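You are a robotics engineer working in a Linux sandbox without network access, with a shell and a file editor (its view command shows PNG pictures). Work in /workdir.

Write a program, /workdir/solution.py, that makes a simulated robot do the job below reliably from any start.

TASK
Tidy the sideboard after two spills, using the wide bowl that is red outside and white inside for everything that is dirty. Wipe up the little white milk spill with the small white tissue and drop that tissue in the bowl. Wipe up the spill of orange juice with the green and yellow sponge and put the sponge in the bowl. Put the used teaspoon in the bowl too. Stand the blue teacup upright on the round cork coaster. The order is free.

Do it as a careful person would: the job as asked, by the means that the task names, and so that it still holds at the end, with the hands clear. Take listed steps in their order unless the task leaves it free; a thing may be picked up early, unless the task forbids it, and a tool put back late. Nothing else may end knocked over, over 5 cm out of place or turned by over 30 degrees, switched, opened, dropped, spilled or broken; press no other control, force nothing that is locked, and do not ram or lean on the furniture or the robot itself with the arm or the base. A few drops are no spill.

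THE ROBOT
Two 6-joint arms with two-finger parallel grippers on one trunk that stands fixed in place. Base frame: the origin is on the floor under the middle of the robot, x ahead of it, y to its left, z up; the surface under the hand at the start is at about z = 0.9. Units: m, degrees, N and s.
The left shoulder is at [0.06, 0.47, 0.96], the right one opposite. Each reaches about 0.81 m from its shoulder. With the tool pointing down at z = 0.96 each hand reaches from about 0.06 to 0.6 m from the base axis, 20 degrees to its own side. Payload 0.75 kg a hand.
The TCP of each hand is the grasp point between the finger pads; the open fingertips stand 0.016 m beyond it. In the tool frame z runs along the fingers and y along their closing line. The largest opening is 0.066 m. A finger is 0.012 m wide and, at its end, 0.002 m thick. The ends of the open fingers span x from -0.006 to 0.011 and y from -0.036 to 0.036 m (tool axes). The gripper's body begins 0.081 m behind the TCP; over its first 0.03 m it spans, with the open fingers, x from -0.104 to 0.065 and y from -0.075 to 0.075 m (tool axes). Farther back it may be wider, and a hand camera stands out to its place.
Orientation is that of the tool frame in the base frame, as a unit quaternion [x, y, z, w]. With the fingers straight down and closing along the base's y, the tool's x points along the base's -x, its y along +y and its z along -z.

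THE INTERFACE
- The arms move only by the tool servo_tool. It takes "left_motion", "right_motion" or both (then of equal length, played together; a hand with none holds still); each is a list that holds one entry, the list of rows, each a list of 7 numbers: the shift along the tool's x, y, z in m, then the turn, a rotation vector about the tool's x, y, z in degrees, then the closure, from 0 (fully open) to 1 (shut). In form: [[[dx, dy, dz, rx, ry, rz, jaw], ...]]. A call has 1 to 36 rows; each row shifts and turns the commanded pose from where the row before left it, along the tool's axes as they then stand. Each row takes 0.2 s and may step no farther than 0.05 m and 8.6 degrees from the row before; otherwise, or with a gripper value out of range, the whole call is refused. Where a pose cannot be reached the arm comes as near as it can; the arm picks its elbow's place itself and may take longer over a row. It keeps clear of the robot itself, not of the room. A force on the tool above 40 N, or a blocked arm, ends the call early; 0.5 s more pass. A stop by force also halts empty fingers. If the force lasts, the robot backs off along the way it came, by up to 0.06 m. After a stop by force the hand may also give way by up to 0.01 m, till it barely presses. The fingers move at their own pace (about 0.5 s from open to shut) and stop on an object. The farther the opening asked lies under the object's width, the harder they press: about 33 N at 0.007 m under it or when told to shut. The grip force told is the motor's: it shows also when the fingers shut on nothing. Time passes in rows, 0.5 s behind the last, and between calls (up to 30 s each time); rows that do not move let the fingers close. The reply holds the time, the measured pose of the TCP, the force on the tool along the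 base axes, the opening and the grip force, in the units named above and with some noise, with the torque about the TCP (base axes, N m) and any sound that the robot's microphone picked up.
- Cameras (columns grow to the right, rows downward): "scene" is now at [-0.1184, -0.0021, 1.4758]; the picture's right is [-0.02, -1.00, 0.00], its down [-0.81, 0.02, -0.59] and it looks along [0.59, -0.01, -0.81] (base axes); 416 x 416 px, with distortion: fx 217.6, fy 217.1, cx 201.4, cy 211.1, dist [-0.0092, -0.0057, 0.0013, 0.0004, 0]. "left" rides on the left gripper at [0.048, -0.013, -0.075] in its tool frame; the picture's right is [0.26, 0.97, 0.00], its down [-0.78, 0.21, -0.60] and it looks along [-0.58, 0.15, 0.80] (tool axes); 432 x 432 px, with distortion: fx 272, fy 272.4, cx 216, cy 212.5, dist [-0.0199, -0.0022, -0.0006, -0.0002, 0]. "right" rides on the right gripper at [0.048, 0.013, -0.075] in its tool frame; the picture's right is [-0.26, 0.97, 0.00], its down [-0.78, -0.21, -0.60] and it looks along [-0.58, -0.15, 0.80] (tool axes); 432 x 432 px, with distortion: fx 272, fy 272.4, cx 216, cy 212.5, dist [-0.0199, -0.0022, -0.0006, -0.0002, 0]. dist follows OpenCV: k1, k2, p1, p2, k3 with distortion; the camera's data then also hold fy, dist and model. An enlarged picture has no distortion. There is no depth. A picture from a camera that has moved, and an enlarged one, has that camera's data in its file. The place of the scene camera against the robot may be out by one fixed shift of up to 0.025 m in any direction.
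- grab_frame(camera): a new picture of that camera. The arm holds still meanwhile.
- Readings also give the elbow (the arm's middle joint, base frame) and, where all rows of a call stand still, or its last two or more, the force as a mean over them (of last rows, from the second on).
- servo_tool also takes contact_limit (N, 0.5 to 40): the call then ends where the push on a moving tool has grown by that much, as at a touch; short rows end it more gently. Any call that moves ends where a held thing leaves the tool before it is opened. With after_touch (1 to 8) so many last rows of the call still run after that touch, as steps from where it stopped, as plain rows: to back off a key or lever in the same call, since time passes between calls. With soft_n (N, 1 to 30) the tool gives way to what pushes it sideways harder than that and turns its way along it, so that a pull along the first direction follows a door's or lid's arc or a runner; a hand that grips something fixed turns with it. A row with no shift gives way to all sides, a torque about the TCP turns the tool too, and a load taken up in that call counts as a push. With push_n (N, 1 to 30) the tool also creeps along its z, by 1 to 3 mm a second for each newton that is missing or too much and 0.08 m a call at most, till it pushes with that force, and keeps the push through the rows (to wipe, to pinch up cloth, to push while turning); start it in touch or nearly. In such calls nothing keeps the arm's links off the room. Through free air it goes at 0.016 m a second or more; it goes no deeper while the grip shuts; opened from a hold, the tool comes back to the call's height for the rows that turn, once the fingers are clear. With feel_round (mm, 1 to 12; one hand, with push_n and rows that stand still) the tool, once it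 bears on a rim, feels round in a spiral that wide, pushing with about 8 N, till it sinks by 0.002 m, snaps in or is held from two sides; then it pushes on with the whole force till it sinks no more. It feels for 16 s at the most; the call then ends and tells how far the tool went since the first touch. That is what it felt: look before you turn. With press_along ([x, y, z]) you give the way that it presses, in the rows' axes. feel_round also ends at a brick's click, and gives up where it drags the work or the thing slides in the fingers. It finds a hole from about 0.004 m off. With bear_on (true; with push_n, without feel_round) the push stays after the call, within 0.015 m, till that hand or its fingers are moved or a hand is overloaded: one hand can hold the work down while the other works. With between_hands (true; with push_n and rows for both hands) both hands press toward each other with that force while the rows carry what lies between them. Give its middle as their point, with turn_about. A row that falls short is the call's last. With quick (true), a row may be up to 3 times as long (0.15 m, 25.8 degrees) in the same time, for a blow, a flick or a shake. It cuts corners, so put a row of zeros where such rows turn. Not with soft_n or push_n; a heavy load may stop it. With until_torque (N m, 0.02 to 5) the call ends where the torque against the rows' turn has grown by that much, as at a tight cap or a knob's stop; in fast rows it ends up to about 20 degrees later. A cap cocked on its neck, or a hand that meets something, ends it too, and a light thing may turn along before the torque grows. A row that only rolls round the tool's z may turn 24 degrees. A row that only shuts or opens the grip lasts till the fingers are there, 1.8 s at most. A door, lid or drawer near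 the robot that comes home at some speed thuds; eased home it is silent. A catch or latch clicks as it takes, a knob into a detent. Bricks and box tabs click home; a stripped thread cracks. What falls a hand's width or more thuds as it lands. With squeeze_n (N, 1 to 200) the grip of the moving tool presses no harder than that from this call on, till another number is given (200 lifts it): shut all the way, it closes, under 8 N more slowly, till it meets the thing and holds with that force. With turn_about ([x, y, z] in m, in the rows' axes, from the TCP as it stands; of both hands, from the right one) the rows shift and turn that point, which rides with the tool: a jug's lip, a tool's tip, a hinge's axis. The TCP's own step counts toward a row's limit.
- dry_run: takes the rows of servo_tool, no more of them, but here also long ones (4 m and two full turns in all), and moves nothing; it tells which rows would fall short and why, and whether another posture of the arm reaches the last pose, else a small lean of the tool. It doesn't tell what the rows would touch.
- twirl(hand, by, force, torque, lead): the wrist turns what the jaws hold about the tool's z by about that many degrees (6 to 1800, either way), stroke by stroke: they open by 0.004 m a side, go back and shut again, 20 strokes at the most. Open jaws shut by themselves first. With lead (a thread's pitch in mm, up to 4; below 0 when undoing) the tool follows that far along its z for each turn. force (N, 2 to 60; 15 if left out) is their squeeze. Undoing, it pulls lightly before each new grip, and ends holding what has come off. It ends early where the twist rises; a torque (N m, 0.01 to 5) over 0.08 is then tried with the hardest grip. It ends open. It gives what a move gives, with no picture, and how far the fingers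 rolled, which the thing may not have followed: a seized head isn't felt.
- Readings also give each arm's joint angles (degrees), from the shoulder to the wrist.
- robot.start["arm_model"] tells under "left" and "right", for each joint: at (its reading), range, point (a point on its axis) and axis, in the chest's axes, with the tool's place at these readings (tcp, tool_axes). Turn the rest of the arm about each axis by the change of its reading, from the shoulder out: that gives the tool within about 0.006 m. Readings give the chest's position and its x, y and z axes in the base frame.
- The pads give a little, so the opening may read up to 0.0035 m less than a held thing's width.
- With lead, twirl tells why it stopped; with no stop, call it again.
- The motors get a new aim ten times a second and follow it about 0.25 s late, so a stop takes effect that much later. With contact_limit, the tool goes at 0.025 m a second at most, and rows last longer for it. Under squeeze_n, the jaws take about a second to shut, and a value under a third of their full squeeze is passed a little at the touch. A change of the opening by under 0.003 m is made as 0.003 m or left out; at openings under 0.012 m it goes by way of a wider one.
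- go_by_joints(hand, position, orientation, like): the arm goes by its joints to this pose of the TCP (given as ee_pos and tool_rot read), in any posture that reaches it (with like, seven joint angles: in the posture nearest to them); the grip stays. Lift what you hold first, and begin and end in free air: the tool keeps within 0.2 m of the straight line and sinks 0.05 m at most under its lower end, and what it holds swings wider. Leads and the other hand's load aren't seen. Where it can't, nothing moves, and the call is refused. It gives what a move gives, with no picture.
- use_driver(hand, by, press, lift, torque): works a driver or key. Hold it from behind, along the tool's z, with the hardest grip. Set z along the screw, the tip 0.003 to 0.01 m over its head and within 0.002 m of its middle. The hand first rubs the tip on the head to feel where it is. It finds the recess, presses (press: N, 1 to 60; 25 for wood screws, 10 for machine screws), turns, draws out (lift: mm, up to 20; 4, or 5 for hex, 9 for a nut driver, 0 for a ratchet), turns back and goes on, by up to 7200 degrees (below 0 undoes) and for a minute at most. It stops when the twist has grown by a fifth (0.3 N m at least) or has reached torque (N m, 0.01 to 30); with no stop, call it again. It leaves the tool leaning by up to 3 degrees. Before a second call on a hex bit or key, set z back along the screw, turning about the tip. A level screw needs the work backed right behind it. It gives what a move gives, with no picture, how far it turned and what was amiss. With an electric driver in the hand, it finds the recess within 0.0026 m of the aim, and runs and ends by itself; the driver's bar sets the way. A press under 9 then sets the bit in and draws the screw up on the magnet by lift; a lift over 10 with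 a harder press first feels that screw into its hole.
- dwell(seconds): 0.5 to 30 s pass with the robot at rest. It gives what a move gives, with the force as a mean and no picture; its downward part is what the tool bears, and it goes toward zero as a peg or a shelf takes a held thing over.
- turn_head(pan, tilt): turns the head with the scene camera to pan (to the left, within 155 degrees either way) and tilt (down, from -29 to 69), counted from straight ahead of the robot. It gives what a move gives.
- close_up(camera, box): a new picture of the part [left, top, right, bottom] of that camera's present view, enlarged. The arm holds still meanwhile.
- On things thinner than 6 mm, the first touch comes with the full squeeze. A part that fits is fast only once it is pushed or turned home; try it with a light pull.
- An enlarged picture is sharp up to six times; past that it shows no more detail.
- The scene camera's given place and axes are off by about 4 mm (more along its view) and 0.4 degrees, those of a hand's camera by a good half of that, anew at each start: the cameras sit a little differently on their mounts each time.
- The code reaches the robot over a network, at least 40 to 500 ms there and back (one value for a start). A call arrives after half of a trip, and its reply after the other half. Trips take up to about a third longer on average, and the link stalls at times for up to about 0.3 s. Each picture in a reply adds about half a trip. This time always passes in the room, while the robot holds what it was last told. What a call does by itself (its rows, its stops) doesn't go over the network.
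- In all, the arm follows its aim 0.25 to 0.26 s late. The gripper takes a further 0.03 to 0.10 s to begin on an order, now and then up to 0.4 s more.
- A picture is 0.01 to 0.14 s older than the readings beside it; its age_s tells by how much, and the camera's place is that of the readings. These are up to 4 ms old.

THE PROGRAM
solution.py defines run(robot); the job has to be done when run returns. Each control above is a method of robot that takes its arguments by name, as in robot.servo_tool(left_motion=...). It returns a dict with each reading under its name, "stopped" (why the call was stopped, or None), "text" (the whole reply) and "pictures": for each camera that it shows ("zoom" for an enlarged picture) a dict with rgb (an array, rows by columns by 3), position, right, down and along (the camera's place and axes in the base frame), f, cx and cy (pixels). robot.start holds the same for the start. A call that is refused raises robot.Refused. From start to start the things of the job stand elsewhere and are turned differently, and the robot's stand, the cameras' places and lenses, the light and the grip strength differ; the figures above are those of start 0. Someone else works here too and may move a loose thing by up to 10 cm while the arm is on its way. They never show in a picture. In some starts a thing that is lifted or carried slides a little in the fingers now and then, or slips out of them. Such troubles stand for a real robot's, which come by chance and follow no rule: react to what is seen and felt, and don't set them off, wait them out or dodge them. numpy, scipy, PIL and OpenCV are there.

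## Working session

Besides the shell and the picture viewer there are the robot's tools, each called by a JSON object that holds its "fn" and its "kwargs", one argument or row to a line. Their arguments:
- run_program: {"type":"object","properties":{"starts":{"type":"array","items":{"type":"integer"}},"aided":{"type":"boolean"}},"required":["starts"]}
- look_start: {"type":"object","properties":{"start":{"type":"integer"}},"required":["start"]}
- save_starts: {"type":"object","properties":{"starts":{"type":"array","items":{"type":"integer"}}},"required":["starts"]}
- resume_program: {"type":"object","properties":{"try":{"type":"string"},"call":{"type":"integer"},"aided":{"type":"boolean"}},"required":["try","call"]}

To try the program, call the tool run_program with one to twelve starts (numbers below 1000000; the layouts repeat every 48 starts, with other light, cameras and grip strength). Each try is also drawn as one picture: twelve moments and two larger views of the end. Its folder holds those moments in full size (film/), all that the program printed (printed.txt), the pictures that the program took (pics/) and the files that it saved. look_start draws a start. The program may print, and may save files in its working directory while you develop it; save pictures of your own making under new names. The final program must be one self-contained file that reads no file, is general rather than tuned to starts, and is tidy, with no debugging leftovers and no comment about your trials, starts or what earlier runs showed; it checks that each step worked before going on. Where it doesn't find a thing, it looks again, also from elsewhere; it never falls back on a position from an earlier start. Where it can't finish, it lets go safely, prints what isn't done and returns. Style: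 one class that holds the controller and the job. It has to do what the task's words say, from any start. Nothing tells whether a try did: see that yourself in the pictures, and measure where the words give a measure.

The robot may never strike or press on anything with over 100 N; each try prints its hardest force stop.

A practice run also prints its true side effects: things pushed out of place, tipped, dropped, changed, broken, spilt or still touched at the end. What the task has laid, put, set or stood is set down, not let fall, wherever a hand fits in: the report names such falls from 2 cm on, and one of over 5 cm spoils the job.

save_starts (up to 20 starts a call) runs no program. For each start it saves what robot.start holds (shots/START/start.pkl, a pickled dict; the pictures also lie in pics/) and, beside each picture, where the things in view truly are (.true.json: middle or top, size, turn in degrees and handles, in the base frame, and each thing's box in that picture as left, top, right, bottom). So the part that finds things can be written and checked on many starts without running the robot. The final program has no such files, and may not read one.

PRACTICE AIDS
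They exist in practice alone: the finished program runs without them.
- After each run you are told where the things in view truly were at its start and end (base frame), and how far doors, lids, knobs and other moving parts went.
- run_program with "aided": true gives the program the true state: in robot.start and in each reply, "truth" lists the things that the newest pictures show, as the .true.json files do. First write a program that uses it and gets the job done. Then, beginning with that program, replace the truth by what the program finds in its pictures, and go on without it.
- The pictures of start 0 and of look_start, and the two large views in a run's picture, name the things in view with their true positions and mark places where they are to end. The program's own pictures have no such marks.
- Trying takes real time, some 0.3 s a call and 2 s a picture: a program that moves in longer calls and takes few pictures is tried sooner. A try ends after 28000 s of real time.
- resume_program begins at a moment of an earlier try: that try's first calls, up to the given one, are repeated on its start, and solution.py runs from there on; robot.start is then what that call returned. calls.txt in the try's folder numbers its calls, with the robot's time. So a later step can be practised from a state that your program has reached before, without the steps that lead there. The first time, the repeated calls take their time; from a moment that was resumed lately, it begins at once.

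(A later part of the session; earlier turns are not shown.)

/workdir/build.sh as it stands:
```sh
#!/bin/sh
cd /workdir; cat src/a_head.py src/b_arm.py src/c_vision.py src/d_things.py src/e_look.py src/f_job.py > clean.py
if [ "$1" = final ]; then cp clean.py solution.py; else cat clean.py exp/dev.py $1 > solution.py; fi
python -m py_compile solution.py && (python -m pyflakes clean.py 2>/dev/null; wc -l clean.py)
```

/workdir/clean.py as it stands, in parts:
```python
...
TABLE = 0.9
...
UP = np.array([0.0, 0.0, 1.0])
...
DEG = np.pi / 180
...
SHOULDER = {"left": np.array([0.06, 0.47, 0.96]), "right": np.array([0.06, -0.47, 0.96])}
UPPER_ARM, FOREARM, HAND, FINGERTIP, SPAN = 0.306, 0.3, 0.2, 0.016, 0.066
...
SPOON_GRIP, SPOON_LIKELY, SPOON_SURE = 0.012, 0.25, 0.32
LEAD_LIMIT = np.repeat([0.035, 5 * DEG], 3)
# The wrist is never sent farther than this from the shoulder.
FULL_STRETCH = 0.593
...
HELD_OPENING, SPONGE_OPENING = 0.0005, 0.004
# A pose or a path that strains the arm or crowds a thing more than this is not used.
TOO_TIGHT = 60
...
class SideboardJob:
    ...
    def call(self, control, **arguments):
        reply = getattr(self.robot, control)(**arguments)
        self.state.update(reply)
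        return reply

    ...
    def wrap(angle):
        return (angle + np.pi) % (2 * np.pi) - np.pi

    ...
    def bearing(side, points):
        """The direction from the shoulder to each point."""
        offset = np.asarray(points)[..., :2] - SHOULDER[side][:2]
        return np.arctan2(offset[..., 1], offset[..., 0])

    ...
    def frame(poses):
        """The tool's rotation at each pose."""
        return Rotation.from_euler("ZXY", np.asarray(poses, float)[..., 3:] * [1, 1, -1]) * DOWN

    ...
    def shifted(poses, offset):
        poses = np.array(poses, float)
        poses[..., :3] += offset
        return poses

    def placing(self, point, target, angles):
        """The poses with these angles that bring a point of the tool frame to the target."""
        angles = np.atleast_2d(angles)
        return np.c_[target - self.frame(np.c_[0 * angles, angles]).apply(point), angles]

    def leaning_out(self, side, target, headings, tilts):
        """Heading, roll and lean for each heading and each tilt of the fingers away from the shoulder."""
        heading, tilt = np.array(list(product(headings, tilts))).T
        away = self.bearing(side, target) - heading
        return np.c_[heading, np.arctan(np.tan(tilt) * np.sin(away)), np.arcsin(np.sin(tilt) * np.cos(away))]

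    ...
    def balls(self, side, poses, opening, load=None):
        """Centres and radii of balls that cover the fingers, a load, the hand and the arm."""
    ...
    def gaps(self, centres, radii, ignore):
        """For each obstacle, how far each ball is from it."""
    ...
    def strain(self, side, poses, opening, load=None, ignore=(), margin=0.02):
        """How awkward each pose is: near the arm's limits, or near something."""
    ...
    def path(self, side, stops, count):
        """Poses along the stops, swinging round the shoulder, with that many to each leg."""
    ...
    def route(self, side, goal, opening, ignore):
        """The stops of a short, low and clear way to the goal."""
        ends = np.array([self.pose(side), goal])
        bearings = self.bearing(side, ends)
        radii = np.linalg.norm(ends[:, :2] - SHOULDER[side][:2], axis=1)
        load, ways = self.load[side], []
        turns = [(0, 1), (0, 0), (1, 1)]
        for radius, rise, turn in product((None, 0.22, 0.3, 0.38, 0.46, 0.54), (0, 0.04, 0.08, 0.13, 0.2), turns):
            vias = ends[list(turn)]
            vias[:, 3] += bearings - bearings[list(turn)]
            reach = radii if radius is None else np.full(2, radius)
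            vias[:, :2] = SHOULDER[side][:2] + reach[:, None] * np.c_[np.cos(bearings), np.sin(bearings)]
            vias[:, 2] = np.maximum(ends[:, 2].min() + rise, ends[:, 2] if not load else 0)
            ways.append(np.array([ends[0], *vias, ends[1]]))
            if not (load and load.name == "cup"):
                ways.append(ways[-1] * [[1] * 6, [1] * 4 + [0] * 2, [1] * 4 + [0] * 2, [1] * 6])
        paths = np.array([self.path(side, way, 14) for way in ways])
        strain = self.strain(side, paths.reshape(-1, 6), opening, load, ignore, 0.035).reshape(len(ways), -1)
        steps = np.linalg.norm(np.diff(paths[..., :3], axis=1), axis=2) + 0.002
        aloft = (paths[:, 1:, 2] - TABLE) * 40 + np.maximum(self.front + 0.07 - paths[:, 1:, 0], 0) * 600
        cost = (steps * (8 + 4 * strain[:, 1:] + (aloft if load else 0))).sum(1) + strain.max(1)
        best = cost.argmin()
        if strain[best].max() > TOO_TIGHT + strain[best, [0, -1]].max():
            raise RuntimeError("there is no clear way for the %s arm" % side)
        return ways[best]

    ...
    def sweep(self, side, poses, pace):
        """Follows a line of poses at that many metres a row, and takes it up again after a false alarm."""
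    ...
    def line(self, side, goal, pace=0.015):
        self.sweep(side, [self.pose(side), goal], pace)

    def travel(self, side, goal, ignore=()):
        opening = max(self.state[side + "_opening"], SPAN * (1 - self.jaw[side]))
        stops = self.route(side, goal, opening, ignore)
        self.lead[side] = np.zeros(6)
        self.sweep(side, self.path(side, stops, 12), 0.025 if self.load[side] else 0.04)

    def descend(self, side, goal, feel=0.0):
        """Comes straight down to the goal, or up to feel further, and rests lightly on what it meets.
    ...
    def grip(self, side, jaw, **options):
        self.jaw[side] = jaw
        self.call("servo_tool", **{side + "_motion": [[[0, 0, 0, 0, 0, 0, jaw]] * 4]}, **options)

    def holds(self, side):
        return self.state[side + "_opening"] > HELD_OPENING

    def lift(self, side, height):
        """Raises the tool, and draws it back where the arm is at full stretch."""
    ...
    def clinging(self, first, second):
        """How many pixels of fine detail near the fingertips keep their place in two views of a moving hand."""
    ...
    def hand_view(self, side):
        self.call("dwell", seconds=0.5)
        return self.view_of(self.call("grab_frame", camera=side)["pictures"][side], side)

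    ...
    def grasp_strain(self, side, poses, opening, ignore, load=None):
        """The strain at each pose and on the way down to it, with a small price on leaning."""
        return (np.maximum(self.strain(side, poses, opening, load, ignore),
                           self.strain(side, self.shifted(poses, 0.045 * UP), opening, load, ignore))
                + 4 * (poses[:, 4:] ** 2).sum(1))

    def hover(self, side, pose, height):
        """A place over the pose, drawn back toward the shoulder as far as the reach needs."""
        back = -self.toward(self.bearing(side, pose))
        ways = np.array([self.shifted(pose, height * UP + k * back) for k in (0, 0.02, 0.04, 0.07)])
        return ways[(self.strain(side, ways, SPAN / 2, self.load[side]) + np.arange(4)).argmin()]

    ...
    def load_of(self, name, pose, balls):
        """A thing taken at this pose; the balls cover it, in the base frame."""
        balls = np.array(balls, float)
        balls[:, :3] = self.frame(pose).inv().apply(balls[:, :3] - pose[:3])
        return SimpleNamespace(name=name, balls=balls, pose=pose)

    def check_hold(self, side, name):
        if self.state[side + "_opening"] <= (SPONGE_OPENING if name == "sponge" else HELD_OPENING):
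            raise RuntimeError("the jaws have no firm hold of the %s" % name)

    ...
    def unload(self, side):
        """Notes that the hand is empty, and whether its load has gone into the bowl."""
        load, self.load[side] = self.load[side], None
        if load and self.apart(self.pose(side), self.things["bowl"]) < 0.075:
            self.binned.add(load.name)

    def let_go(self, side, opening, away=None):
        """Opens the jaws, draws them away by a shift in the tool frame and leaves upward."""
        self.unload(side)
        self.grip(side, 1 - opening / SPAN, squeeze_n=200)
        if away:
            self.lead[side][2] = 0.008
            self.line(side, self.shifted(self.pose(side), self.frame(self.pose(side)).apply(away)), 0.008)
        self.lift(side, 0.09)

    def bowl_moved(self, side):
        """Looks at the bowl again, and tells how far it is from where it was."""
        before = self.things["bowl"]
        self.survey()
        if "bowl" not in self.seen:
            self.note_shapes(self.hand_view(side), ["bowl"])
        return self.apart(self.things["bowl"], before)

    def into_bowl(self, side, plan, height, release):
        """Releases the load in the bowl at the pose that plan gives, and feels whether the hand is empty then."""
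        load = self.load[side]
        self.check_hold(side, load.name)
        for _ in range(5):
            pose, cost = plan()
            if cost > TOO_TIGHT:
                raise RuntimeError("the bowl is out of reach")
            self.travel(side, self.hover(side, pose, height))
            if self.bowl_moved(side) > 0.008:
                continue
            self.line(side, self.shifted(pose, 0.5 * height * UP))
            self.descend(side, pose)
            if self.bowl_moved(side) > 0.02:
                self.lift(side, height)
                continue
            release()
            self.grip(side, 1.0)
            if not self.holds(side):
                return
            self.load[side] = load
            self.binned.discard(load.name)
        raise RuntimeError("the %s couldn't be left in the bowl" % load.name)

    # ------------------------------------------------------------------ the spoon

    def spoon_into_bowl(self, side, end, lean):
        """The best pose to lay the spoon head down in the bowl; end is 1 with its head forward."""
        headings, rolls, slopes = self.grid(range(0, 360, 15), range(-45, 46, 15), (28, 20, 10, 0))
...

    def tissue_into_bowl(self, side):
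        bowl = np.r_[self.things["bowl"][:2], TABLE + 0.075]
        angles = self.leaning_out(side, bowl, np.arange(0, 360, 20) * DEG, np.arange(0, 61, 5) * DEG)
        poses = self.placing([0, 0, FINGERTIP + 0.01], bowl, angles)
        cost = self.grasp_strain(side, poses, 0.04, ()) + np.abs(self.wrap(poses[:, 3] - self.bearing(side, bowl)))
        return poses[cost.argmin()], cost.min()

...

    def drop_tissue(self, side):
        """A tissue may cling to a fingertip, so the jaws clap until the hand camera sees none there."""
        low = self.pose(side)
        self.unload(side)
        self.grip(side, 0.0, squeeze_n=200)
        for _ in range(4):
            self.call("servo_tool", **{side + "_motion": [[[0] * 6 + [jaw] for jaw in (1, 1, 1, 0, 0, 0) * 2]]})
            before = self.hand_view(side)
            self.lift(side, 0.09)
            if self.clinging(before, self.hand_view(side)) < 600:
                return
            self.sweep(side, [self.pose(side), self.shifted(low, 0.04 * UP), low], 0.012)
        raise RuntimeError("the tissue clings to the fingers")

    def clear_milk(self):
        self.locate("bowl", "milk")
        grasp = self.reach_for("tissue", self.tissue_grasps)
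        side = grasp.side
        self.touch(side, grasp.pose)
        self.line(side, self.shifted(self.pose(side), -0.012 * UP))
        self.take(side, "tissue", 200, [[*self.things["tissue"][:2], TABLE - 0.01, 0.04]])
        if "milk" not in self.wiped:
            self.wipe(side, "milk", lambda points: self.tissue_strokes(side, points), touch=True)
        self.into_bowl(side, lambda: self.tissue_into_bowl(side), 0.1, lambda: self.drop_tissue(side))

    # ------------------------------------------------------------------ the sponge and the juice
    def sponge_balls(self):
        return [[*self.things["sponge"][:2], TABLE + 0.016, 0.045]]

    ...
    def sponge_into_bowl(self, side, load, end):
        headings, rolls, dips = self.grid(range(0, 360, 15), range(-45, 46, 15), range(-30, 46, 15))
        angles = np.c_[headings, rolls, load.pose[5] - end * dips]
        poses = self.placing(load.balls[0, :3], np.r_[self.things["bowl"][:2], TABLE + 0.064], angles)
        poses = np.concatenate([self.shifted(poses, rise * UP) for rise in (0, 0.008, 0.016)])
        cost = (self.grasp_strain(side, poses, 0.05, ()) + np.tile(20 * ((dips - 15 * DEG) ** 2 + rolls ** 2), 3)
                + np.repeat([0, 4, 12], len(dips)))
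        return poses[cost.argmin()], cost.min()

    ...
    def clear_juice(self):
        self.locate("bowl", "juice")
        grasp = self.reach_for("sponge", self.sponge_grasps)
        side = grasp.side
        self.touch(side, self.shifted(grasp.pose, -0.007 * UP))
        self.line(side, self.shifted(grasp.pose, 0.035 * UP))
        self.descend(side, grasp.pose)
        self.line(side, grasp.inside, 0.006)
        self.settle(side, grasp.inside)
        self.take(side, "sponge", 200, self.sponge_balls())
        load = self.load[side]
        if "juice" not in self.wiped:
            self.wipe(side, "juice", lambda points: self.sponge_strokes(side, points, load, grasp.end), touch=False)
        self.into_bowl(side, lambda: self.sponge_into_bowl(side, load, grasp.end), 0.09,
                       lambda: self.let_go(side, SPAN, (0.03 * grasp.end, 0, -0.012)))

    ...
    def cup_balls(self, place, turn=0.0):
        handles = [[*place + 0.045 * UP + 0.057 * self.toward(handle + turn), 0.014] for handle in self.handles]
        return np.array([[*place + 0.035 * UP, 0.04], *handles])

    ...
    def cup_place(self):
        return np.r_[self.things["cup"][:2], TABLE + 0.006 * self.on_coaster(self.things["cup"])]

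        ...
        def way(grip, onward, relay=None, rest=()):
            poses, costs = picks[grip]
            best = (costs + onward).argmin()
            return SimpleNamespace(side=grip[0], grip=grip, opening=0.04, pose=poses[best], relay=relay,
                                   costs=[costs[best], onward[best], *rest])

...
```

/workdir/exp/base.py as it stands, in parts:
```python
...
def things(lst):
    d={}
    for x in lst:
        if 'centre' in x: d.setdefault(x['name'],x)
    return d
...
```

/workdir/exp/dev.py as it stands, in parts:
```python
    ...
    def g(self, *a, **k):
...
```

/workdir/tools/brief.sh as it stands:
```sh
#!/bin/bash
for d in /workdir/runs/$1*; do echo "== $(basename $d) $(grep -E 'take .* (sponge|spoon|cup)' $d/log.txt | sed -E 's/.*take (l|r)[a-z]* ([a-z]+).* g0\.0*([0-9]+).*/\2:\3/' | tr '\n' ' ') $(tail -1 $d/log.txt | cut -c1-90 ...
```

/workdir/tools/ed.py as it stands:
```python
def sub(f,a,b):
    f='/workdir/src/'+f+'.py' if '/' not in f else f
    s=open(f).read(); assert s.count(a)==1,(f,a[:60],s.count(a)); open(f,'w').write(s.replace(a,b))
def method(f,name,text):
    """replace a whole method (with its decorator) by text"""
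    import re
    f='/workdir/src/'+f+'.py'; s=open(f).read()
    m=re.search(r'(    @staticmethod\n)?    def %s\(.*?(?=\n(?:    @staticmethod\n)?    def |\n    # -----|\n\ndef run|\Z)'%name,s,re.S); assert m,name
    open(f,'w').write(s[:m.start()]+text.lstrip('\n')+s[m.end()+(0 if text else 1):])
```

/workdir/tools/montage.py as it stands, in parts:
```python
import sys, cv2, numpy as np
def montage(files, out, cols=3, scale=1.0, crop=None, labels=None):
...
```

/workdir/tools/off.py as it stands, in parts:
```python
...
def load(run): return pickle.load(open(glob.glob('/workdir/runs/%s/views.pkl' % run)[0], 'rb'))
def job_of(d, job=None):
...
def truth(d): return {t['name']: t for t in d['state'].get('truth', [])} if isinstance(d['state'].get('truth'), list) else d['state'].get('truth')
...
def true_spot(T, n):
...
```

```bash
cd /workdir && tools/brief.sh 035; grep -h "reach_for spoon" runs/035*/log.txt | cut -c30-150
```

```text
== 035_start166 spoon:18  done ['spoon'] [] cpu 20
== 035_start172 spoon:20  done ['spoon'] [] cpu 20
== 035_start176 spoon:19  done ['spoon'] [] cpu 26
 100.6 #90 !! take: RuntimeError('the jaws have no firm hold of the spoon')
== 035_start192 spoon:20  done ['spoon'] [] cpu 20
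== 035_start214 spoon:20  done ['spoon'] [] cpu 20
== 035_start262 spoon:19  done ['spoon'] [] cpu 19
> {side=left end=1 opening=0.051 pose=[0.566 0.072 0.929 h37 r-36 l40] costs=(17.347, 18.026)} cpu4.1
> {side=left end=-1 opening=0.042 pose=[0.612 0.240 0.926 h78 r-30 l10] costs=(7.504, 4.208)} cpu4.1
> {side=left end=-1 opening=0.045 pose=[0.630 0.260 0.925 h81 r-24 l-20] costs=(7.193, 0.732)} cpu4.2
-> {side=left end=-1 opening=0.042 pose=[0.623 0.343 0.922 h68 r-18 l0] costs=(4.984, 2.771)} cpu4.2
> {side=left end=1 opening=0.045 pose=[0.533 0.391 0.922 h-85 r18 l0] costs=(4.853, 3.978)} cpu4.2
> {side=left end=1 opening=0.051 pose=[0.563 0.072 0.929 h37 r-36 l40] costs=(16.986, 15.890)} cpu4.1
> {side=left end=1 opening=0.048 pose=[0.563 0.073 0.930 h46 r-42 l40] costs=(16.557, 15.904)} cpu4.0
```

```bash
cd /workdir && grep -n -B9 -A4 clinging runs/033_start148/log.txt | grep -v survey | cut -c1-170; python - <<'E'
import sys; sys.path.insert(0,'tools')
from off import *
D=load('033_start148'); last=None
for d in D:
    T=truth(d)
    if 'noodle bowl' in T:
        x=(T['noodle bowl']['centre'],T['noodle bowl']['yaw'])
        if x!=last: print(d['n'],x)
        last=x
import re
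ns=[int(n) for n in re.findall(r'#(\d+) clinging',open('runs/033_start148/log.txt').read())]
top=[];bot=[]
for n in ns:
    hs=[d for d in D if d['n']<=n and d['cam']!='scene'][-2:]
    top.append(cv2.imdecode(hs[0]['pic']['rgb'],1)[...,::-1]); bot.append(cv2.imdecode(hs[1]['pic']['rgb'],1)[...,::-1])
    print(n,[truth(h).get('small tissue',{}).get('centre') for h in hs])
cv2.imwrite('/tmp/v.png',np.vstack([np.hstack(top),np.hstack(bot)]))
E
```

```text
88- 208.8 #154 residue milk -> []
89- 220.0 #156 travel right [0.391 0.081 1.092 h220 r-21 l-46] ->  @[0.395 0.078 1.083 h-140 r-20 l-46] g0.0015 F[-12. -21.  -9.]
91- 223.1 #160 line right [0.402 0.098 1.042 h220 r-21 l-46] ->  @[0.405 0.095 1.038 h-140 r-20 l-46] g0.0015 F[-2. -3.  4.]
92- 225.4 #162 line right [0.402 0.098 1.004 h220 r-21 l-46] 0.010 ->  @[0.400 0.098 1.001 h-140 r-21 l-47] g0.0015 F[1. 4. 6.]
93- 227.4 #164 descend right [0.402 0.098 0.992 h220 r-21 l-46] ->  @[0.401 0.099 0.991 h-140 r-21 l-46] g0.0015 F[-4. -5.  3.]
95- 239.8 #172 lift right 0.090 ->  @[0.394 0.086 1.051 h-141 r-20 l-44] g0.0659 F[ 0. -1. -9.]
96: 241.0 #174 clinging  -> 329.0
97- 245.0 #176 travel right [0.381 0.063 1.092 h220 r-21 l-46] ->  @[0.383 0.066 1.062 h-141 r-20 l-44] g0.0019 F[ 0.  0. -8.]
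99- 247.9 #180 line right [0.402 0.098 1.042 h220 r-21 l-46] ->  @[0.402 0.096 1.035 h-140 r-20 l-45] g0.0019 F[ -8. -12.   0.]
100- 250.3 #182 line right [0.402 0.098 1.004 h220 r-21 l-46] 0.010 ->  @[0.403 0.099 1.002 h-139 r-21 l-48] g0.0019 F[2. 5. 6.]
101- 252.3 #184 descend right [0.402 0.098 0.992 h220 r-21 l-46] ->  @[0.402 0.098 0.990 h-140 r-21 l-46] g0.0019 F[-2. -4.  3.]
103- 264.7 #192 lift right 0.090 ->  @[0.393 0.084 1.048 h-141 r-20 l-44] g0.0659 F[ 0. -1. -9.]
104: 266.0 #194 clinging  -> 524.0
105- 270.0 #196 travel right [0.386 0.079 1.092 h220 r-21 l-46] ->  @[0.391 0.083 1.058 h-141 r-20 l-43] g0.0019 F[ 0. -1. -9.]
107- 278.9 #200 travel right [0.369 0.061 1.093 h100 r-33 l33] ->  @[0.371 0.059 1.087 h101 r-33 l31] g0.0019 F[-10. -19.  -9.]
109- 281.9 #204 line right [0.390 0.095 1.043 h100 r-33 l33] ->  @[0.389 0.093 1.035 h101 r-32 l31] g0.0019 F[-12. -20.  -5.]
110- 284.3 #206 line right [0.390 0.095 1.005 h100 r-33 l33] 0.010 ->  @[0.392 0.097 1.003 h100 r-33 l33] g0.0019 F[4. 6. 6.]
111- 286.2 #208 descend right [0.390 0.095 0.993 h100 r-33 l33] ->  @[0.390 0.096 0.994 h100 r-33 l33] g0.0019 F[-2. -3.  1.]
113- 298.9 #216 lift right 0.090 ->  @[0.374 0.067 1.061 h100 r-32 l31] g0.0659 F[13. 20.  3.]
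114: 300.1 #218 clinging  -> 123.0
115- 302.6 #219 into_bowl right  0.100  ->  cpu4.0
116- 302.6 #219 clear_milk  ->  cpu7.4
117- 311.9 #221 travel right [0.170 -0.660 1.160 h-60 r0 l0] ->  @[0.170 -0.659 1.160 h-59 r0 l0] g0.0000 F[ -4.   7. -12.]
5 ([0.414, 0.12, 0.942], 179.0)
101 ([0.414, 0.12, 0.943], 179.0)
109 ([0.414, 0.12, 0.942], 179.0)
171 ([0.409, 0.116, 0.944], -172.0)
174 ([0.409, 0.119, 0.942], -172.0)
191 ([0.401, 0.113, 0.945], -159.0)
194 ([0.401, 0.116, 0.942], -159.0)
215 ([0.401, 0.11, 0.945], -166.0)
218 ([0.403, 0.112, 0.942], -166.0)
174 [[0.432, 0.088, 0.962], [0.424, 0.074, 1.024]]
194 [[0.432, 0.087, 0.957], [0.424, 0.073, 1.02]]
218 [[0.387, 0.102, 0.927], [0.388, 0.104, 0.925]]
```

View /tmp/v.png

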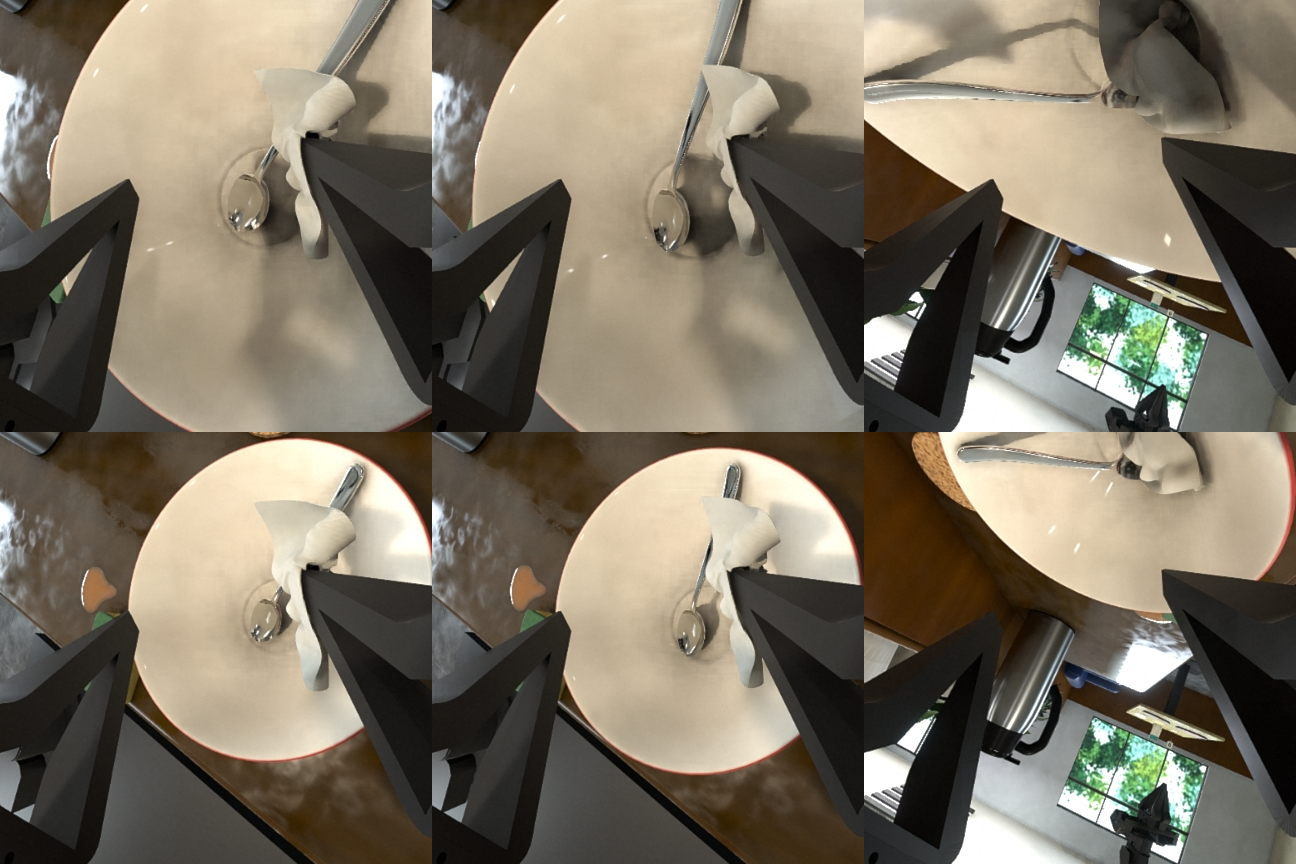

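```bash
cd /workdir && cat > tools/bowl.py <<'E'
import sys; sys.path.insert(0,'tools')
from off import *
import re
for run in sorted(sum((glob.glob('runs/%s*'%p) for p in sys.argv[1:]),[])):
    name=run.split('/')[-1]; D=load(name); L=open(run+'/log.txt').read().split('\n'); last=None
    for d in D:
        T=truth(d)
        if 'noodle bowl' not in T: continue
        x=np.r_[T['noodle bowl']['centre'],T['noodle bowl']['yaw']]
        if last is not None and (np.abs(x-last)[:2].max()>.002 or abs((x[3]-last[3]+180)%360-180)>2):
            ls=[l for l in L if re.match(r'\s*[\d.]+ #(\d+) (descend|line|travel|lift)',l) and ln<int(re.search(r'#(\d+)',l).group(1))<=d['n']]
            print(name,ln,d['n'],(x-last)*[1e3,1e3,1e3,1],'binned',sorted(d['binned']),d['load'], ' | '.join(re.sub(r'.*#\d+ (\w+) (\w).*@(\[[^]]*\]).*',r'\1 \2\3',l) for l in ls[-1:]))
        last=x; ln=d['n']
E
python tools/bowl.py 028 033 035 | sed "s/'//g" | cut -c1-220
```

```text
028_start102 169 178 [ 2. -5.  0. -8.] binned [spoon, tissue] {left: None, right: None} travel r[0.168 -0.656 1.159 h-60 r1 l0]
028_start127 168 176 [ 2. -4. -1. -8.] binned [spoon] {left: None, right: tissue} travel r[0.350 0.137 1.050 h-98 r24 l-53]
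028_start127 185 195 [  2.  -6.   0. -10.] binned [spoon] {left: None, right: tissue} travel r[0.335 0.103 1.088 h-140 r-30 l-47]
028_start127 203 212 [-3.  0.  0.  5.] binned [spoon, tissue] {left: None, right: None} travel r[0.169 -0.660 1.153 h-60 r0 l-2]
033_start148 167 171 [  -5.   -4.    2. -351.] binned [spoon, tissue] {left: None, right: None} 
033_start148 171 174 [ 0.  3. -2.  0.] binned [spoon, tissue] {left: None, right: None} lift r[0.394 0.086 1.051 h-141 r-20 l-44]
033_start148 187 191 [-8. -6.  3. 13.] binned [spoon, tissue] {left: None, right: None} 
033_start148 191 194 [ 0.  3. -3.  0.] binned [spoon, tissue] {left: None, right: None} lift r[0.393 0.084 1.048 h-141 r-20 l-44]
033_start148 211 215 [ 0. -6.  3. -7.] binned [spoon, tissue] {left: None, right: None} 
033_start148 215 218 [ 2.  2. -3.  0.] binned [spoon, tissue] {left: None, right: None} lift r[0.374 0.067 1.061 h100 r-32 l31]
033_start162 304 316 [2. 2. 0. 3.] binned [sponge, spoon, tissue] {left: cup, right: None} travel l[0.486 0.129 0.999 h-90 r8 l30]
033_start166 316 324 [ -8.  -2.   0. -13.] binned [sponge, tissue] {left: None, right: None} travel l[0.170 0.662 1.164 h59 r-3 l0]
033_start170 298 310 [-4.  2.  0. -7.] binned [sponge, spoon, tissue] {left: cup, right: None} travel l[0.550 0.106 0.994 h-50 r8 l29]
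035_start166 95 102 [2. 5. 5. 0.] binned [] {left: spoon, right: None} descend l[0.382 -0.083 0.967 h-105 r30 l20]
035_start166 102 111 [-2. -5. -5.  0.] binned [spoon] {left: None, right: None} travel l[0.168 0.659 1.157 h59 r-1 l-0]
035_start176 123 132 [ 2. -1.  2. -1.] binned [] {left: spoon, right: None} descend l[0.416 0.065 0.967 h-30 r-0 l28]
035_start176 132 140 [-2.  1. -2.  0.] binned [spoon] {left: None, right: None} travel l[0.169 0.660 1.154 h60 r-1 l-1]
035_start214 94 100 [   1.    0.    1. -357.] binned [] {left: spoon, right: None} descend l[0.379 -0.081 0.970 h-106 r30 l19]
```

```bash
cd /workdir && for r in 033_start170:290:312 033_start162:296:318 033_start166:306:324; do IFS=: read n a b <<< "$r"; echo == $n; awk -v a=$a -v b=$b '{s=$2; sub("#","",s); if (s+0>=a && s+0<=b) print}' runs/$n/log.txt | grep -v compare | cut -c1-215; done
```

```text
== 033_start170
 493.9 #290 travel left [0.246 -0.097 1.060 h290 r8 l40] ->  @[0.246 -0.092 1.060 h-70 r8 l40] g0.0658 F[-5. 17. -7.]
 493.9 #293 survey  -> coaster[0.582 0.13 ] sponge[0.367 0.047 0.854] H[34.] 
 501.1 #296 travel left [0.258 -0.128 1.000 h280 r8 l30] (cup) ->  @[0.258 -0.127 1.001 h-80 r9 l30] g0.0395 F[-8. 24. -6.]
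 502.5 #298 in_place  -> True cup
 502.5 #298 reach_for cup  -> {side=left grip=(left, 1, 0.524) opening=0.040 pose=[0.258 -0.128 0.950 h280 r8 l30] relay=None costs=(7.947, 4.215)}
 504.9 #299 line left [0.258 -0.128 0.962 h280 r8 l30] 0.010 ->  @[0.258 -0.128 0.969 h-80 r9 l30] g0.0395 F[ 1. -4.  6.]
 509.7 #303 descend left [0.258 -0.128 0.950 h280 r8 l30] ->  @[0.258 -0.128 0.949 h-80 r8 l30] g0.0395 F[ 0. -6.  6.]
 516.1 #306 lift left 0.050 ->  @[0.260 -0.126 0.988 h-80 r7 l29] g0.0053 F[-6. 18. -8.]
 516.1 #306 take left cup 25 arr(2, 4) ->  @[0.260 -0.126 0.988 h-80 r7 l29] g0.0053 F[-6. 18. -8.]
 521.5 #307 travel left [0.552 0.104 0.996 h310 r8 l30] (coaster) ->  @[0.550 0.106 0.994 h-50 r8 l29] g0.0049 F[-17.  12.  -6.]
 521.5 #310 survey  -> bowl[0.356 0.044] coaster[0.582 0.13 ] sponge[0.381 0.053 0.746] H[34.] 
 526.4 #312 line left [0.552 0.104 0.978 h310 r8 l30] 0.010 ->  @[0.555 0.103 0.980 h-50 r8 l31] g0.0049 F[ 3. -3.  6.]
== 033_start162
 473.1 #296 travel left [0.253 -0.050 1.060 h280 r8 l20] ->  @[0.250 -0.047 1.056 h-80 r8 l19] g0.0655 F[-7. 19. -8.]
 473.1 #299 survey  ->  H[31.] 
 479.8 #302 travel left [0.273 -0.092 1.000 h290 r8 l30] (cup) ->  @[0.270 -0.088 0.996 h-70 r9 l29] g0.0398 F[-6. 19. -4.]
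 481.1 #304 in_place  -> True cup
 481.1 #304 reach_for cup  -> {side=left grip=(left, 1, 0.524) opening=0.040 pose=[0.273 -0.092 0.950 h290 r8 l30] relay=None costs=(6.296, 4.857)}
 484.4 #306 line left [0.273 -0.092 0.962 h290 r8 l30] 0.010 ->  @[0.275 -0.094 0.965 h-70 r8 l31] g0.0398 F[ 0. -2.  6.]
 487.5 #309 descend left [0.273 -0.092 0.950 h290 r8 l30] ->  @[0.274 -0.092 0.949 h-70 r8 l30] g0.0398 F[ 1. -3.  6.]
 493.9 #312 lift left 0.050 ->  @[0.273 -0.090 0.979 h-70 r8 l27] g0.0035 F[-3.  7. -9.]
 493.9 #312 take left cup 25 arr(2, 4) ->  @[0.273 -0.090 0.979 h-70 r8 l27] g0.0035 F[-3.  7. -9.]
 499.5 #313 travel left [0.488 0.129 0.996 h270 r8 l30] (coaster) ->  @[0.486 0.129 0.999 h-90 r8 l30] g0.0031 F[ 1. -2.  5.]
 499.5 #316 survey  -> bowl[0.336 0.087] sponge[0.358 0.086 2.073] H[31.] 
 502.8 #317 line left [0.488 0.129 0.978 h270 r8 l30] 0.010 ->  @[0.486 0.129 0.981 h-90 r8 l30] g0.0031 F[ 2. -1.  4.]
== 033_start166
 500.0 #306 travel left [0.325 -0.029 1.068 h270 r15 l30] ->  @[0.322 -0.026 1.086 h-90 r17 l30] g0.0083 F[ 1. -3.  6.]
 500.0 #309 survey  -> bowl[ 0.371 -0.114] cup[ 0.283 -0.403] H[116.] 
 504.5 #310 line left [0.357 -0.091 1.023 h270 r15 l30] ->  @[0.352 -0.089 1.037 h-91 r17 l29] g0.0083 F[-14.  23.  -9.]
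 507.8 #312 line left [0.357 -0.091 0.990 h270 r15 l30] 0.010 ->  @[0.362 -0.092 0.987 h-90 r14 l29] g0.0083 F[ 11. -23.   5.]
 508.9 #313 descend left [0.357 -0.091 0.978 h270 r15 l30] ->  @[0.361 -0.091 0.975 h-90 r14 l29] g0.0083 F[ 14. -27.   4.]
 508.9 #316 survey  -> bowl[ 0.371 -0.114] cup[ 0.283 -0.403] H[116.] 
 515.0 #318 line left [0.362 -0.059 0.973 h-90 r14 l29] 0.008 ->  @[0.364 -0.062 0.977 h-90 r14 l29] g0.0659 F[ 14. -23.   3.]
 517.8 #319 lift left 0.090 ->  @[0.348 -0.032 1.071 h-90 r13 l28] g0.0660 F[ 14. -20.   6.]
 517.8 #319 let_go left 0.066 (0.030, 0, -0.012) ->  @[0.348 -0.032 1.071 h-90 r13 l28] g0.0660 F[ 14. -20.   6.]
 519.9 #320 into_bowl left  0.090  -> 
 519.9 #320 clear_juice  ->  cpu6.8
 528.0 #321 travel left [0.170 0.660 1.160 h60 r0 l0] ->  @[0.170 0.662 1.164 h59 r-3 l0] g0.0000 F[ -3.  -8. -11.]
 528.0 #324 survey  -> bowl[ 0.363 -0.117] coaster[ 0.538 -0.094] cup[ 0.283 -0.403] sponge[ 0.39  -0.127  2.038] H[116.] 
 528.0 #324 overview  -> spoon[0.576 0.087 1.082] 
```

```bash
cd /workdir && cat > /tmp/t.py <<'E'
import sys; sys.path.insert(0,'tools')
from off import *
R=np.radians
for name,n,pick,now,goal in (('033_start170',298,[0.258,-0.128,0.949,R(-80),R(8),R(30)],[0.260,-0.126,0.988,R(-80),R(7),R(29)],[0.552,0.104,0.996,R(310),R(8),R(30)]),('033_start162',304,[0.274,-0.092,0.949,R(-70),R(8),R(30)],[0.273,-0.090,0.979,R(-70),R(8),R(27)],[0.488,0.129,0.996,R(270),R(8),R(30)])):
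    D=load(name); d=[d for d in D if d['n']<=n][-1]; j=job_of(d); j.front,j.jugs=d['room']; j.back=j.front+.45
    print(j.things, true_spot(truth([x for x in D if x['n']<=n and 'noodle bowl' in truth(x)][-1]),'bowl'))
    j.load['left']=j.load_of('cup',np.array(pick),j.cup_balls(j.cup_place())); del j.things['cup']
    j.pose=lambda s,now=now:np.array(now)
    st=j.route('left',np.array(goal),.005,('coaster',)); print(st)
    P=j.path('left',st,6); c,r=j.balls('left',P,.005,j.load['left'])
    j.things={'bowl':j.things['bowl']}; g=list(j.gaps(c,r,()))[-1]
    print((g.min(1)*1e3).round(), g.argmin(1))
E
python /tmp/t.py
```

```text
{'bowl': array([ 0.36 ,  0.042, -0.029]), 'coaster': array([ 0.582,  0.13 , -0.029]), 'sponge': array([0.367, 0.047, 0.854]), 'cup': array([ 0.297, -0.121,  0.032])} [ 0.37   0.04  -1.571]
[[ 0.26  -0.126  0.988 -1.396  0.122  0.506]
 [ 0.232 -0.042  1.118  4.803  0.14   0.524]
 [ 0.493  0.148  1.118  5.411  0.14   0.524]
 [ 0.552  0.104  0.996  5.411  0.14   0.524]]
[ 20.  16.  25.  31.  45.  62.  82.  82.  96.  86.  79.  94. 125. 114. 105.  99.  91.  81.  67.] [11 11 10 10 10 10 10 10 10 10 10 10 10 10 10  6  7  8 12]
{'bowl': array([ 0.334,  0.085, -0.06 ]), 'coaster': array([0.528, 0.129, 0.491]), 'sponge': array([0.355, 0.084, 2.011]), 'cup': array([ 0.311, -0.078,  0.017])} [0.334 0.081 1.553]
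[[ 0.273 -0.09   0.979 -1.222  0.14   0.471]
 [ 0.252 -0.035  1.059  4.178  0.14   0.524]
 [ 0.482  0.134  1.059  4.712  0.14   0.524]
 [ 0.488  0.129  0.996  4.712  0.14   0.524]]
[25. 24. 21. 22. 25. 31. 40. 24. 20. 20. 26. 45. 75. 71. 67. 62. 57. 53. 49.] [11 10 10 10 10 10 10 10 10 10 10 10 10 10  5  5  6  6  7]
```

```bash
cd /workdir && cat > /tmp/e.py <<'E'
import sys; sys.path.insert(0,'tools')
from ed import *
sub('b_arm','''        strain = self.strain(side, paths.reshape(-1, 6), opening, load, ignore, 0.035).reshape(len(ways), -1)
''','''        strain = self.strain(side, paths.reshape(-1, 6), opening, load, ignore, 0.05).reshape(len(ways), -1)
''')
sub('b_arm','(8 + 4 * strain[:, 1:] +','(8 + 6 * strain[:, 1:] +')
method('f_job','into_bowl','''    def into_bowl(self, side, plan, height, release):
        """Releases the load in the bowl at the pose that plan gives, until the hand is empty.

        The release may tell that it sees the load still cling; the shut jaws feel for it.
        """
        load = self.load[side]
        self.check_hold(side, load.name)
        for _ in range(7):
            pose, cost = plan()
            if cost > TOO_TIGHT:
                raise RuntimeError("the bowl is out of reach")
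            self.travel(side, self.hover(side, pose, height))
            if self.bowl_moved(side) > 0.008:
                continue
            self.line(side, self.shifted(pose, 0.5 * height * UP))
            self.descend(side, pose)
            if self.bowl_moved(side) > 0.02:
                self.lift(side, height)
                continue
            clings = release()
            self.grip(side, 1.0)
            if not (clings or self.holds(side)):
                self.binned.add(load.name)
                return
            self.load[side] = load if self.holds(side) else None
            self.binned.discard(load.name)
        raise RuntimeError("the %s couldn't be left in the bowl" % load.name)
''')
method('f_job','tissue_into_bowl','''    def tissue_into_bowl(self, side, tried=()):
        """The best pose to drop the tissue, with the jaws level and turned away from the poses tried."""
        bowl = np.r_[self.things["bowl"][:2], TABLE + 0.075]
        angles = self.leaning_out(side, bowl, np.arange(0, 360, 20) * DEG, np.arange(0, 61, 5) * DEG)
        poses = np.concatenate([self.placing([0, 0, FINGERTIP + 0.01], bowl + rise * UP, angles)
                                for rise in (0, 0.015, 0.03)])
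        cost = self.grasp_strain(side, poses, SPAN, ()) + np.abs(self.wrap(poses[:, 3] - self.bearing(side, bowl)))
        cost += 100 * (poses[:, 2] - poses[:, 2].min()) + 10 * poses[:, 4] ** 2
        best = (cost + sum(10 * np.maximum(np.cos(poses[:, 3] - pose[3]), 0) for pose in tried)).argmin()
        return poses[best], cost[best]
''')
method('f_job','drop_tissue','''    def drop_tissue(self, side, tried):
        """Claps the jaws to shed the tissue, and tells whether the hand camera sees it cling to a fingertip."""
        tried.append(self.pose(side))
        self.unload(side)
        self.grip(side, 0.0, squeeze_n=200)
        self.call("servo_tool", **{side + "_motion": [[[0] * 6 + [jaw] for jaw in (1, 1, 1, 0, 0, 0) * 2]]})
        before = self.hand_view(side)
        self.lift(side, 0.09)
        return self.clinging(before, self.hand_view(side)) > 250
''')
sub('f_job','''        self.into_bowl(side, lambda: self.tissue_into_bowl(side), 0.1, lambda: self.drop_tissue(side))
''','''        tried = []
        self.into_bowl(side, lambda: self.tissue_into_bowl(side, tried), 0.1, lambda: self.drop_tissue(side, tried))
''')
E
python /tmp/e.py; ./build.sh; python /tmp/t.py; cat > /tmp/t2.py <<'E'
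import sys; sys.path.insert(0,'tools')
from off import *
for name in ('033_start148','033_start144','033_start166','028_start127','028_start102','028_start124','033_start177'):
    D=load(name); d=[d for d in D if d['load']['right']=='tissue' or d['load']['left']=='tissue'][-1]; j=job_of(d); j.front,j.jugs=d['room']; j.back=j.front+.45
    for side in ('right','left'):
        tried=[]; out=[]
        for k in range(3 if side=='right' else 1):
            p,c=j.tissue_into_bowl(side,tried); tried.append(p)
            cs,r=j.balls(side,p,.066); b=M.copy(j); b.things={'bowl':j.things['bowl']}
            out.append('z%.3f h%.0f r%.0f l%.0f c%.1f gap%.0f'%(p[2],*np.degrees(p[3:]),c,list(b.gaps(cs,r,()))[-1].min()*1e3))
        print(name,side,j.things['bowl'][:2],' | '.join(out))
E
python /tmp/t2.py
```

```text
1491 clean.py
{'bowl': array([ 0.36 ,  0.042, -0.029]), 'coaster': array([ 0.582,  0.13 , -0.029]), 'sponge': array([0.367, 0.047, 0.854]), 'cup': array([ 0.297, -0.121,  0.032])} [ 0.37   0.04  -1.571]
[[ 0.26  -0.126  0.988 -1.396  0.122  0.506]
 [ 0.232 -0.042  1.118  4.803  0.14   0.524]
 [ 0.493  0.148  1.118  5.411  0.14   0.524]
 [ 0.552  0.104  0.996  5.411  0.14   0.524]]
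[ 20.  16.  25.  31.  45.  62.  82.  82.  96.  86.  79.  94. 125. 114. 105.  99.  91.  81.  67.] [11 11 10 10 10 10 10 10 10 10 10 10 10 10 10  6  7  8 12]
{'bowl': array([ 0.334,  0.085, -0.06 ]), 'coaster': array([0.528, 0.129, 0.491]), 'sponge': array([0.355, 0.084, 2.011]), 'cup': array([ 0.311, -0.078,  0.017])} [0.334 0.081 1.553]
[[ 0.273 -0.09   0.979 -1.222  0.14   0.471]
 [ 0.252 -0.035  1.059  4.178  0.14   0.524]
 [ 0.482  0.134  1.059  4.712  0.14   0.524]
 [ 0.488  0.129  0.996  4.712  0.14   0.524]]
[25. 24. 21. 22. 25. 31. 40. 24. 20. 20. 26. 45. 75. 71. 67. 62. 57. 53. 49.] [11 10 10 10 10 10 10 10 10 10 10 10 10 10  5  5  6  6  7]
033_start148 right [0.399 0.111] z1.022 h60 r-0 l50 c7.2 gap23 | z1.007 h220 r-22 l-46 c9.4 gap19 | z1.022 h60 r-0 l50 c7.2 gap23
033_start148 left [0.399 0.111] z1.001 h320 r-1 l10 c1.6 gap43
033_start144 right [0.339 0.039] z0.998 h60 r1 l30 c2.1 gap26 | z0.998 h280 r20 l-23 c5.7 gap24 | z0.998 h180 r-27 l-14 c6.5 gap18
033_start144 left [0.339 0.039] z1.000 h300 r1 l15 c1.5 gap43
033_start166 right [ 0.371 -0.114] z1.001 h40 r1 l5 c1.5 gap43 | z1.001 h140 r-5 l-0 c3.0 gap41 | z1.001 h300 r5 l-2 c3.3 gap41
033_start166 left [ 0.371 -0.114] z1.008 h300 r-2 l45 c5.2 gap17
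028_start127 right [0.377 0.181] z1.018 h80 r-25 l56 c21.9 gap11 | z1.018 h260 r25 l-56 c25.8 gap20 | z1.018 h40 r35 l52 c24.0 gap13
028_start127 left [0.377 0.181] z1.001 h320 r-0 l0 c1.3 gap44
028_start102 right [0.374 0.188] z1.018 h80 r-25 l57 c23.8 gap11 | z1.018 h260 r25 l-57 c27.3 gap20 | z1.018 h60 r8 l60 c23.9 gap7
028_start102 left [0.374 0.188] z1.001 h320 r-0 l0 c1.3 gap44
028_start124 right [ 0.371 -0.013] z0.999 h60 r-2 l25 c1.9 gap35 | z0.999 h320 r20 l-2 c5.0 gap30 | z0.999 h200 r-15 l-20 c5.1 gap31
028_start124 left [ 0.371 -0.013] z0.999 h300 r1 l25 c2.0 gap35
033_start177 right [0.37  0.048] z0.996 h60 r-1 l35 c2.5 gap18 | z0.995 h220 r-15 l-37 c6.2 gap20 | z0.998 h320 r30 l-5 c8.6 gap16
033_start177 left [0.37  0.048] z1.000 h300 r2 l15 c1.6 gap42
```

```bash
cd /workdir && cat >> /tmp/t.py <<'E'
for rad,z in ((.54,1.059),(.54,1.109),(.46,1.109),(.5,1.109),(.5,1.085)):
    s=st.copy(); b=j.bearing('left',s); s[1:3,:2]=M.SHOULDER['left'][:2]+rad*np.c_[np.cos(b),np.sin(b)][1:3]; s[1:3,2]=z
    P=j.path('left',s,6); print(rad,z,j.strain('left',P,.005,j.load['left'],('coaster',),.05).round())
E
python /tmp/t.py | tail -5
```

```text
0.54 1.059 [6. 7. 8. 8. 6. 3. 1. 7. 9. 9. 6. 0. 0. 0. 0. 0. 0. 0. 0.]
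0.54 1.109 [6. 7. 6. 3. 0. 1. 6. 6. 7. 8. 8. 9. 9. 4. 1. 0. 0. 0. 0.]
0.46 1.109 [ 6. 14. 20. 14.  5.  0.  0.  0.  0.  0.  0.  0.  0.  0.  0.  0.  0.  0.  0.]
0.5 1.109 [ 6. 10. 12.  8.  2.  0.  0.  0.  0.  0.  0.  0.  0.  0.  0.  0.  0.  0.  0.]
0.5 1.085 [ 6. 10. 14. 13.  8.  2.  0.  0.  0.  0.  0.  0.  0.  0.  0.  0.  0.  0.  0.]
```

```bash
cd /workdir && cat > /tmp/e.py <<'E'
import sys; sys.path.insert(0,'tools')
from ed import *
sub('b_arm','''        self.lead[side] = np.zeros(6)
        self.sweep(side, self.path(side, stops, 12)''','''        stops[:-1, 2] += SAG if self.load[side] else 0
        self.lead[side] = np.zeros(6)
        self.sweep(side, self.path(side, stops, 12)''')
sub('a_head','''LEAD_LIMIT = np.repeat([0.035, 5 * DEG], 3)
''','''# How far the command may lead the tool, and how far a loaded tool hangs below it on its way.
LEAD_LIMIT, SAG = np.repeat([0.035, 5 * DEG], 3), 0.014
''')
E
python /tmp/e.py; ./build.sh; cat > /tmp/t2.py <<'E'
import sys; sys.path.insert(0,'tools')
from off import *
import re
for run in sorted(glob.glob('runs/028*')+glob.glob('runs/033*')):
    name=run.split('/')[-1]; L=open(run+'/log.txt').read()
    m=re.search(r'reach_for sponge  -> {side=(\w+) end=(-?1) .*inside=\[(\S+) (\S+) (\S+) h(\S+) r(\S+) l(\S+)\]',L)
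    side,end=m.group(1),int(m.group(2)); pose=np.array([float(x) for x in m.groups()[2:]])*[1,1,1,M.DEG,M.DEG,M.DEG]
    n=int(re.search(r'#(\d+) reach_for sponge',L).group(1)); D=load(name); d=[d for d in D if d['n']<=n][-1]; j=job_of(d); j.front,j.jugs=d['room']; j.back=j.front+.45
    ld=j.load_of('sponge',pose,j.sponge_balls()); p,c=j.sponge_into_bowl(side,ld,end)
    b=M.copy(j); b.things={'bowl':j.things['bowl']}
    gap=lambda p:list(b.gaps(*j.balls(side,p,.066),()))[-1].min()*1e3
    q=j.shifted(p,j.frame(p).apply([.03*end,0,-.012]))
    print(name,side,end,'z%.3f h%.0f r%.0f l%.0f c%.1f'%(p[2],*np.degrees(p[3:]),c),'pick l%.0f'%np.degrees(pose[5]),'gap %.0f %.0f'%(gap(p),gap(q)))
E
python /tmp/t2.py
```

```text
1493 clean.py
028_start101 left 1 z0.979 h75 r-15 l-30 c7.8 pick l0 gap 12 15
028_start102 left 1 z0.977 h0 r0 l-15 c0.3 pick l0 gap 16 15
028_start109 left 1 z0.985 h75 r-15 l-30 c4.3 pick l0 gap 18 29
028_start117 left -1 z0.983 h270 r0 l30 c2.5 pick l0 gap 20 29
028_start124 left 1 z0.985 h150 r15 l-30 c4.3 pick l0 gap 18 30
028_start127 left 1 z0.977 h0 r0 l-15 c0.3 pick l0 gap 16 15
028_start128 left 1 z0.977 h60 r0 l-15 c0.3 pick l0 gap 16 15
028_start133 left 1 z0.977 h0 r0 l-15 c0.3 pick l0 gap 15 15
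028_start134 left 1 z0.982 h90 r0 l-30 c3.1 pick l0 gap 18 28
028_start96 left 1 z0.977 h75 r0 l-15 c0.3 pick l0 gap 15 15
033_start144 left 1 z0.977 h75 r0 l-15 c0.3 pick l0 gap 15 15
033_start146 left 1 z0.977 h90 r0 l-15 c0.3 pick l0 gap 15 15
033_start148 left 1 z0.977 h75 r0 l-15 c0.3 pick l0 gap 16 15
033_start152 left 1 z0.977 h75 r0 l-15 c0.3 pick l0 gap 15 15
033_start156 left 1 z0.980 h165 r15 l-15 c1.9 pick l0 gap 24 18
033_start160 left 1 z0.977 h90 r0 l-15 c0.3 pick l0 gap 15 15
033_start162 left 1 z0.977 h0 r0 l-15 c0.3 pick l0 gap 15 15
033_start166 left 1 z0.985 h330 r-30 l30 c20.4 pick l30 gap 3 -12
033_start170 left 1 z0.977 h90 r0 l-15 c0.6 pick l0 gap 15 15
033_start174 left 1 z0.977 h75 r0 l-15 c0.3 pick l0 gap 16 15
033_start177 left 1 z0.980 h30 r-15 l-15 c1.9 pick l0 gap 24 18
033_start179 left 1 z0.977 h75 r0 l-15 c0.3 pick l0 gap 16 15
```

```bash
cd /workdir && cat > /tmp/e.py <<'E'
import sys; sys.path.insert(0,'tools')
from ed import *
sub('f_job','''        cost = (self.grasp_strain(side, poses, 0.05, ()) + np.tile(20 * ((dips - 15 * DEG) ** 2 + rolls ** 2), 3)
                + np.repeat([0, 4, 12], len(dips)))
''','''        clear = self.shifted(poses, self.frame(poses).apply(SPONGE_SLIDE * [end, 1, 1]))
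        cost = (np.maximum(self.grasp_strain(side, poses, SPAN, ()), self.strain(side, clear, SPAN))
                + np.tile(20 * ((dips - 15 * DEG) ** 2 + rolls ** 2), 3) + np.repeat([0, 4, 12], len(dips)))
''')
sub('f_job','(0.03 * grasp.end, 0, -0.012)','SPONGE_SLIDE * [grasp.end, 1, 1]')
sub('f_job','        if away:\n','        if away is not None:\n')
sub('a_head','''# A pose or a path that strains''','''# The shift in the tool frame that slides the open jaws off the sponge.
SPONGE_SLIDE = np.array([0.03, 0, -0.012])
# A pose or a path that strains''')
E
python /tmp/e.py; ./build.sh; python /tmp/t2.py | awk '{print $1,$3,$4,$5,$6,$7,$8,$10,$12,$13}' | column -c 200
```

```text
1496 clean.pybash: column: command not found
```

```bash
cd /workdir && python /tmp/t2.py | awk '{print substr($1,10),$3,$4,$5,$6,$7,$8,$10,$12,$13}' | paste - -
```

```text
101 1 z0.979 h75 r-15 l-30 c9.3 l0 12 15	102 1 z0.977 h90 r0 l-15 c1.5 l0 16 15
109 1 z0.985 h75 r-15 l-30 c4.3 l0 18 29	117 -1 z0.983 h270 r0 l30 c2.5 l0 20 29
124 1 z0.985 h150 r15 l-30 c4.3 l0 18 30	127 1 z0.977 h90 r0 l-15 c1.5 l0 16 15
128 1 z0.977 h90 r0 l-15 c1.5 l0 16 15	133 1 z0.977 h45 r0 l-15 c1.6 l0 15 15
134 1 z0.982 h90 r0 l-30 c3.9 l0 18 28	96 1 z0.977 h60 r0 l-15 c1.6 l0 15 15
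144 1 z0.977 h60 r0 l-15 c1.6 l0 15 15	146 1 z0.977 h210 r0 l-15 c1.8 l0 15 15
148 1 z0.977 h90 r0 l-15 c1.5 l0 16 15	152 1 z0.977 h60 r0 l-15 c1.6 l0 15 15
156 1 z0.980 h165 r15 l-15 c1.9 l0 24 18	160 1 z0.977 h90 r0 l-15 c1.6 l0 15 15
162 1 z0.977 h30 r0 l-15 c1.7 l0 15 15	166 1 z1.002 h15 r-45 l0 c40.3 l30 6 5
170 1 z0.980 h165 r15 l-15 c1.9 l0 24 18	174 1 z0.977 h90 r0 l-15 c1.5 l0 16 15
177 1 z0.980 h30 r-15 l-15 c1.9 l0 24 18	179 1 z0.977 h225 r0 l-15 c1.4 l0 16 15
```

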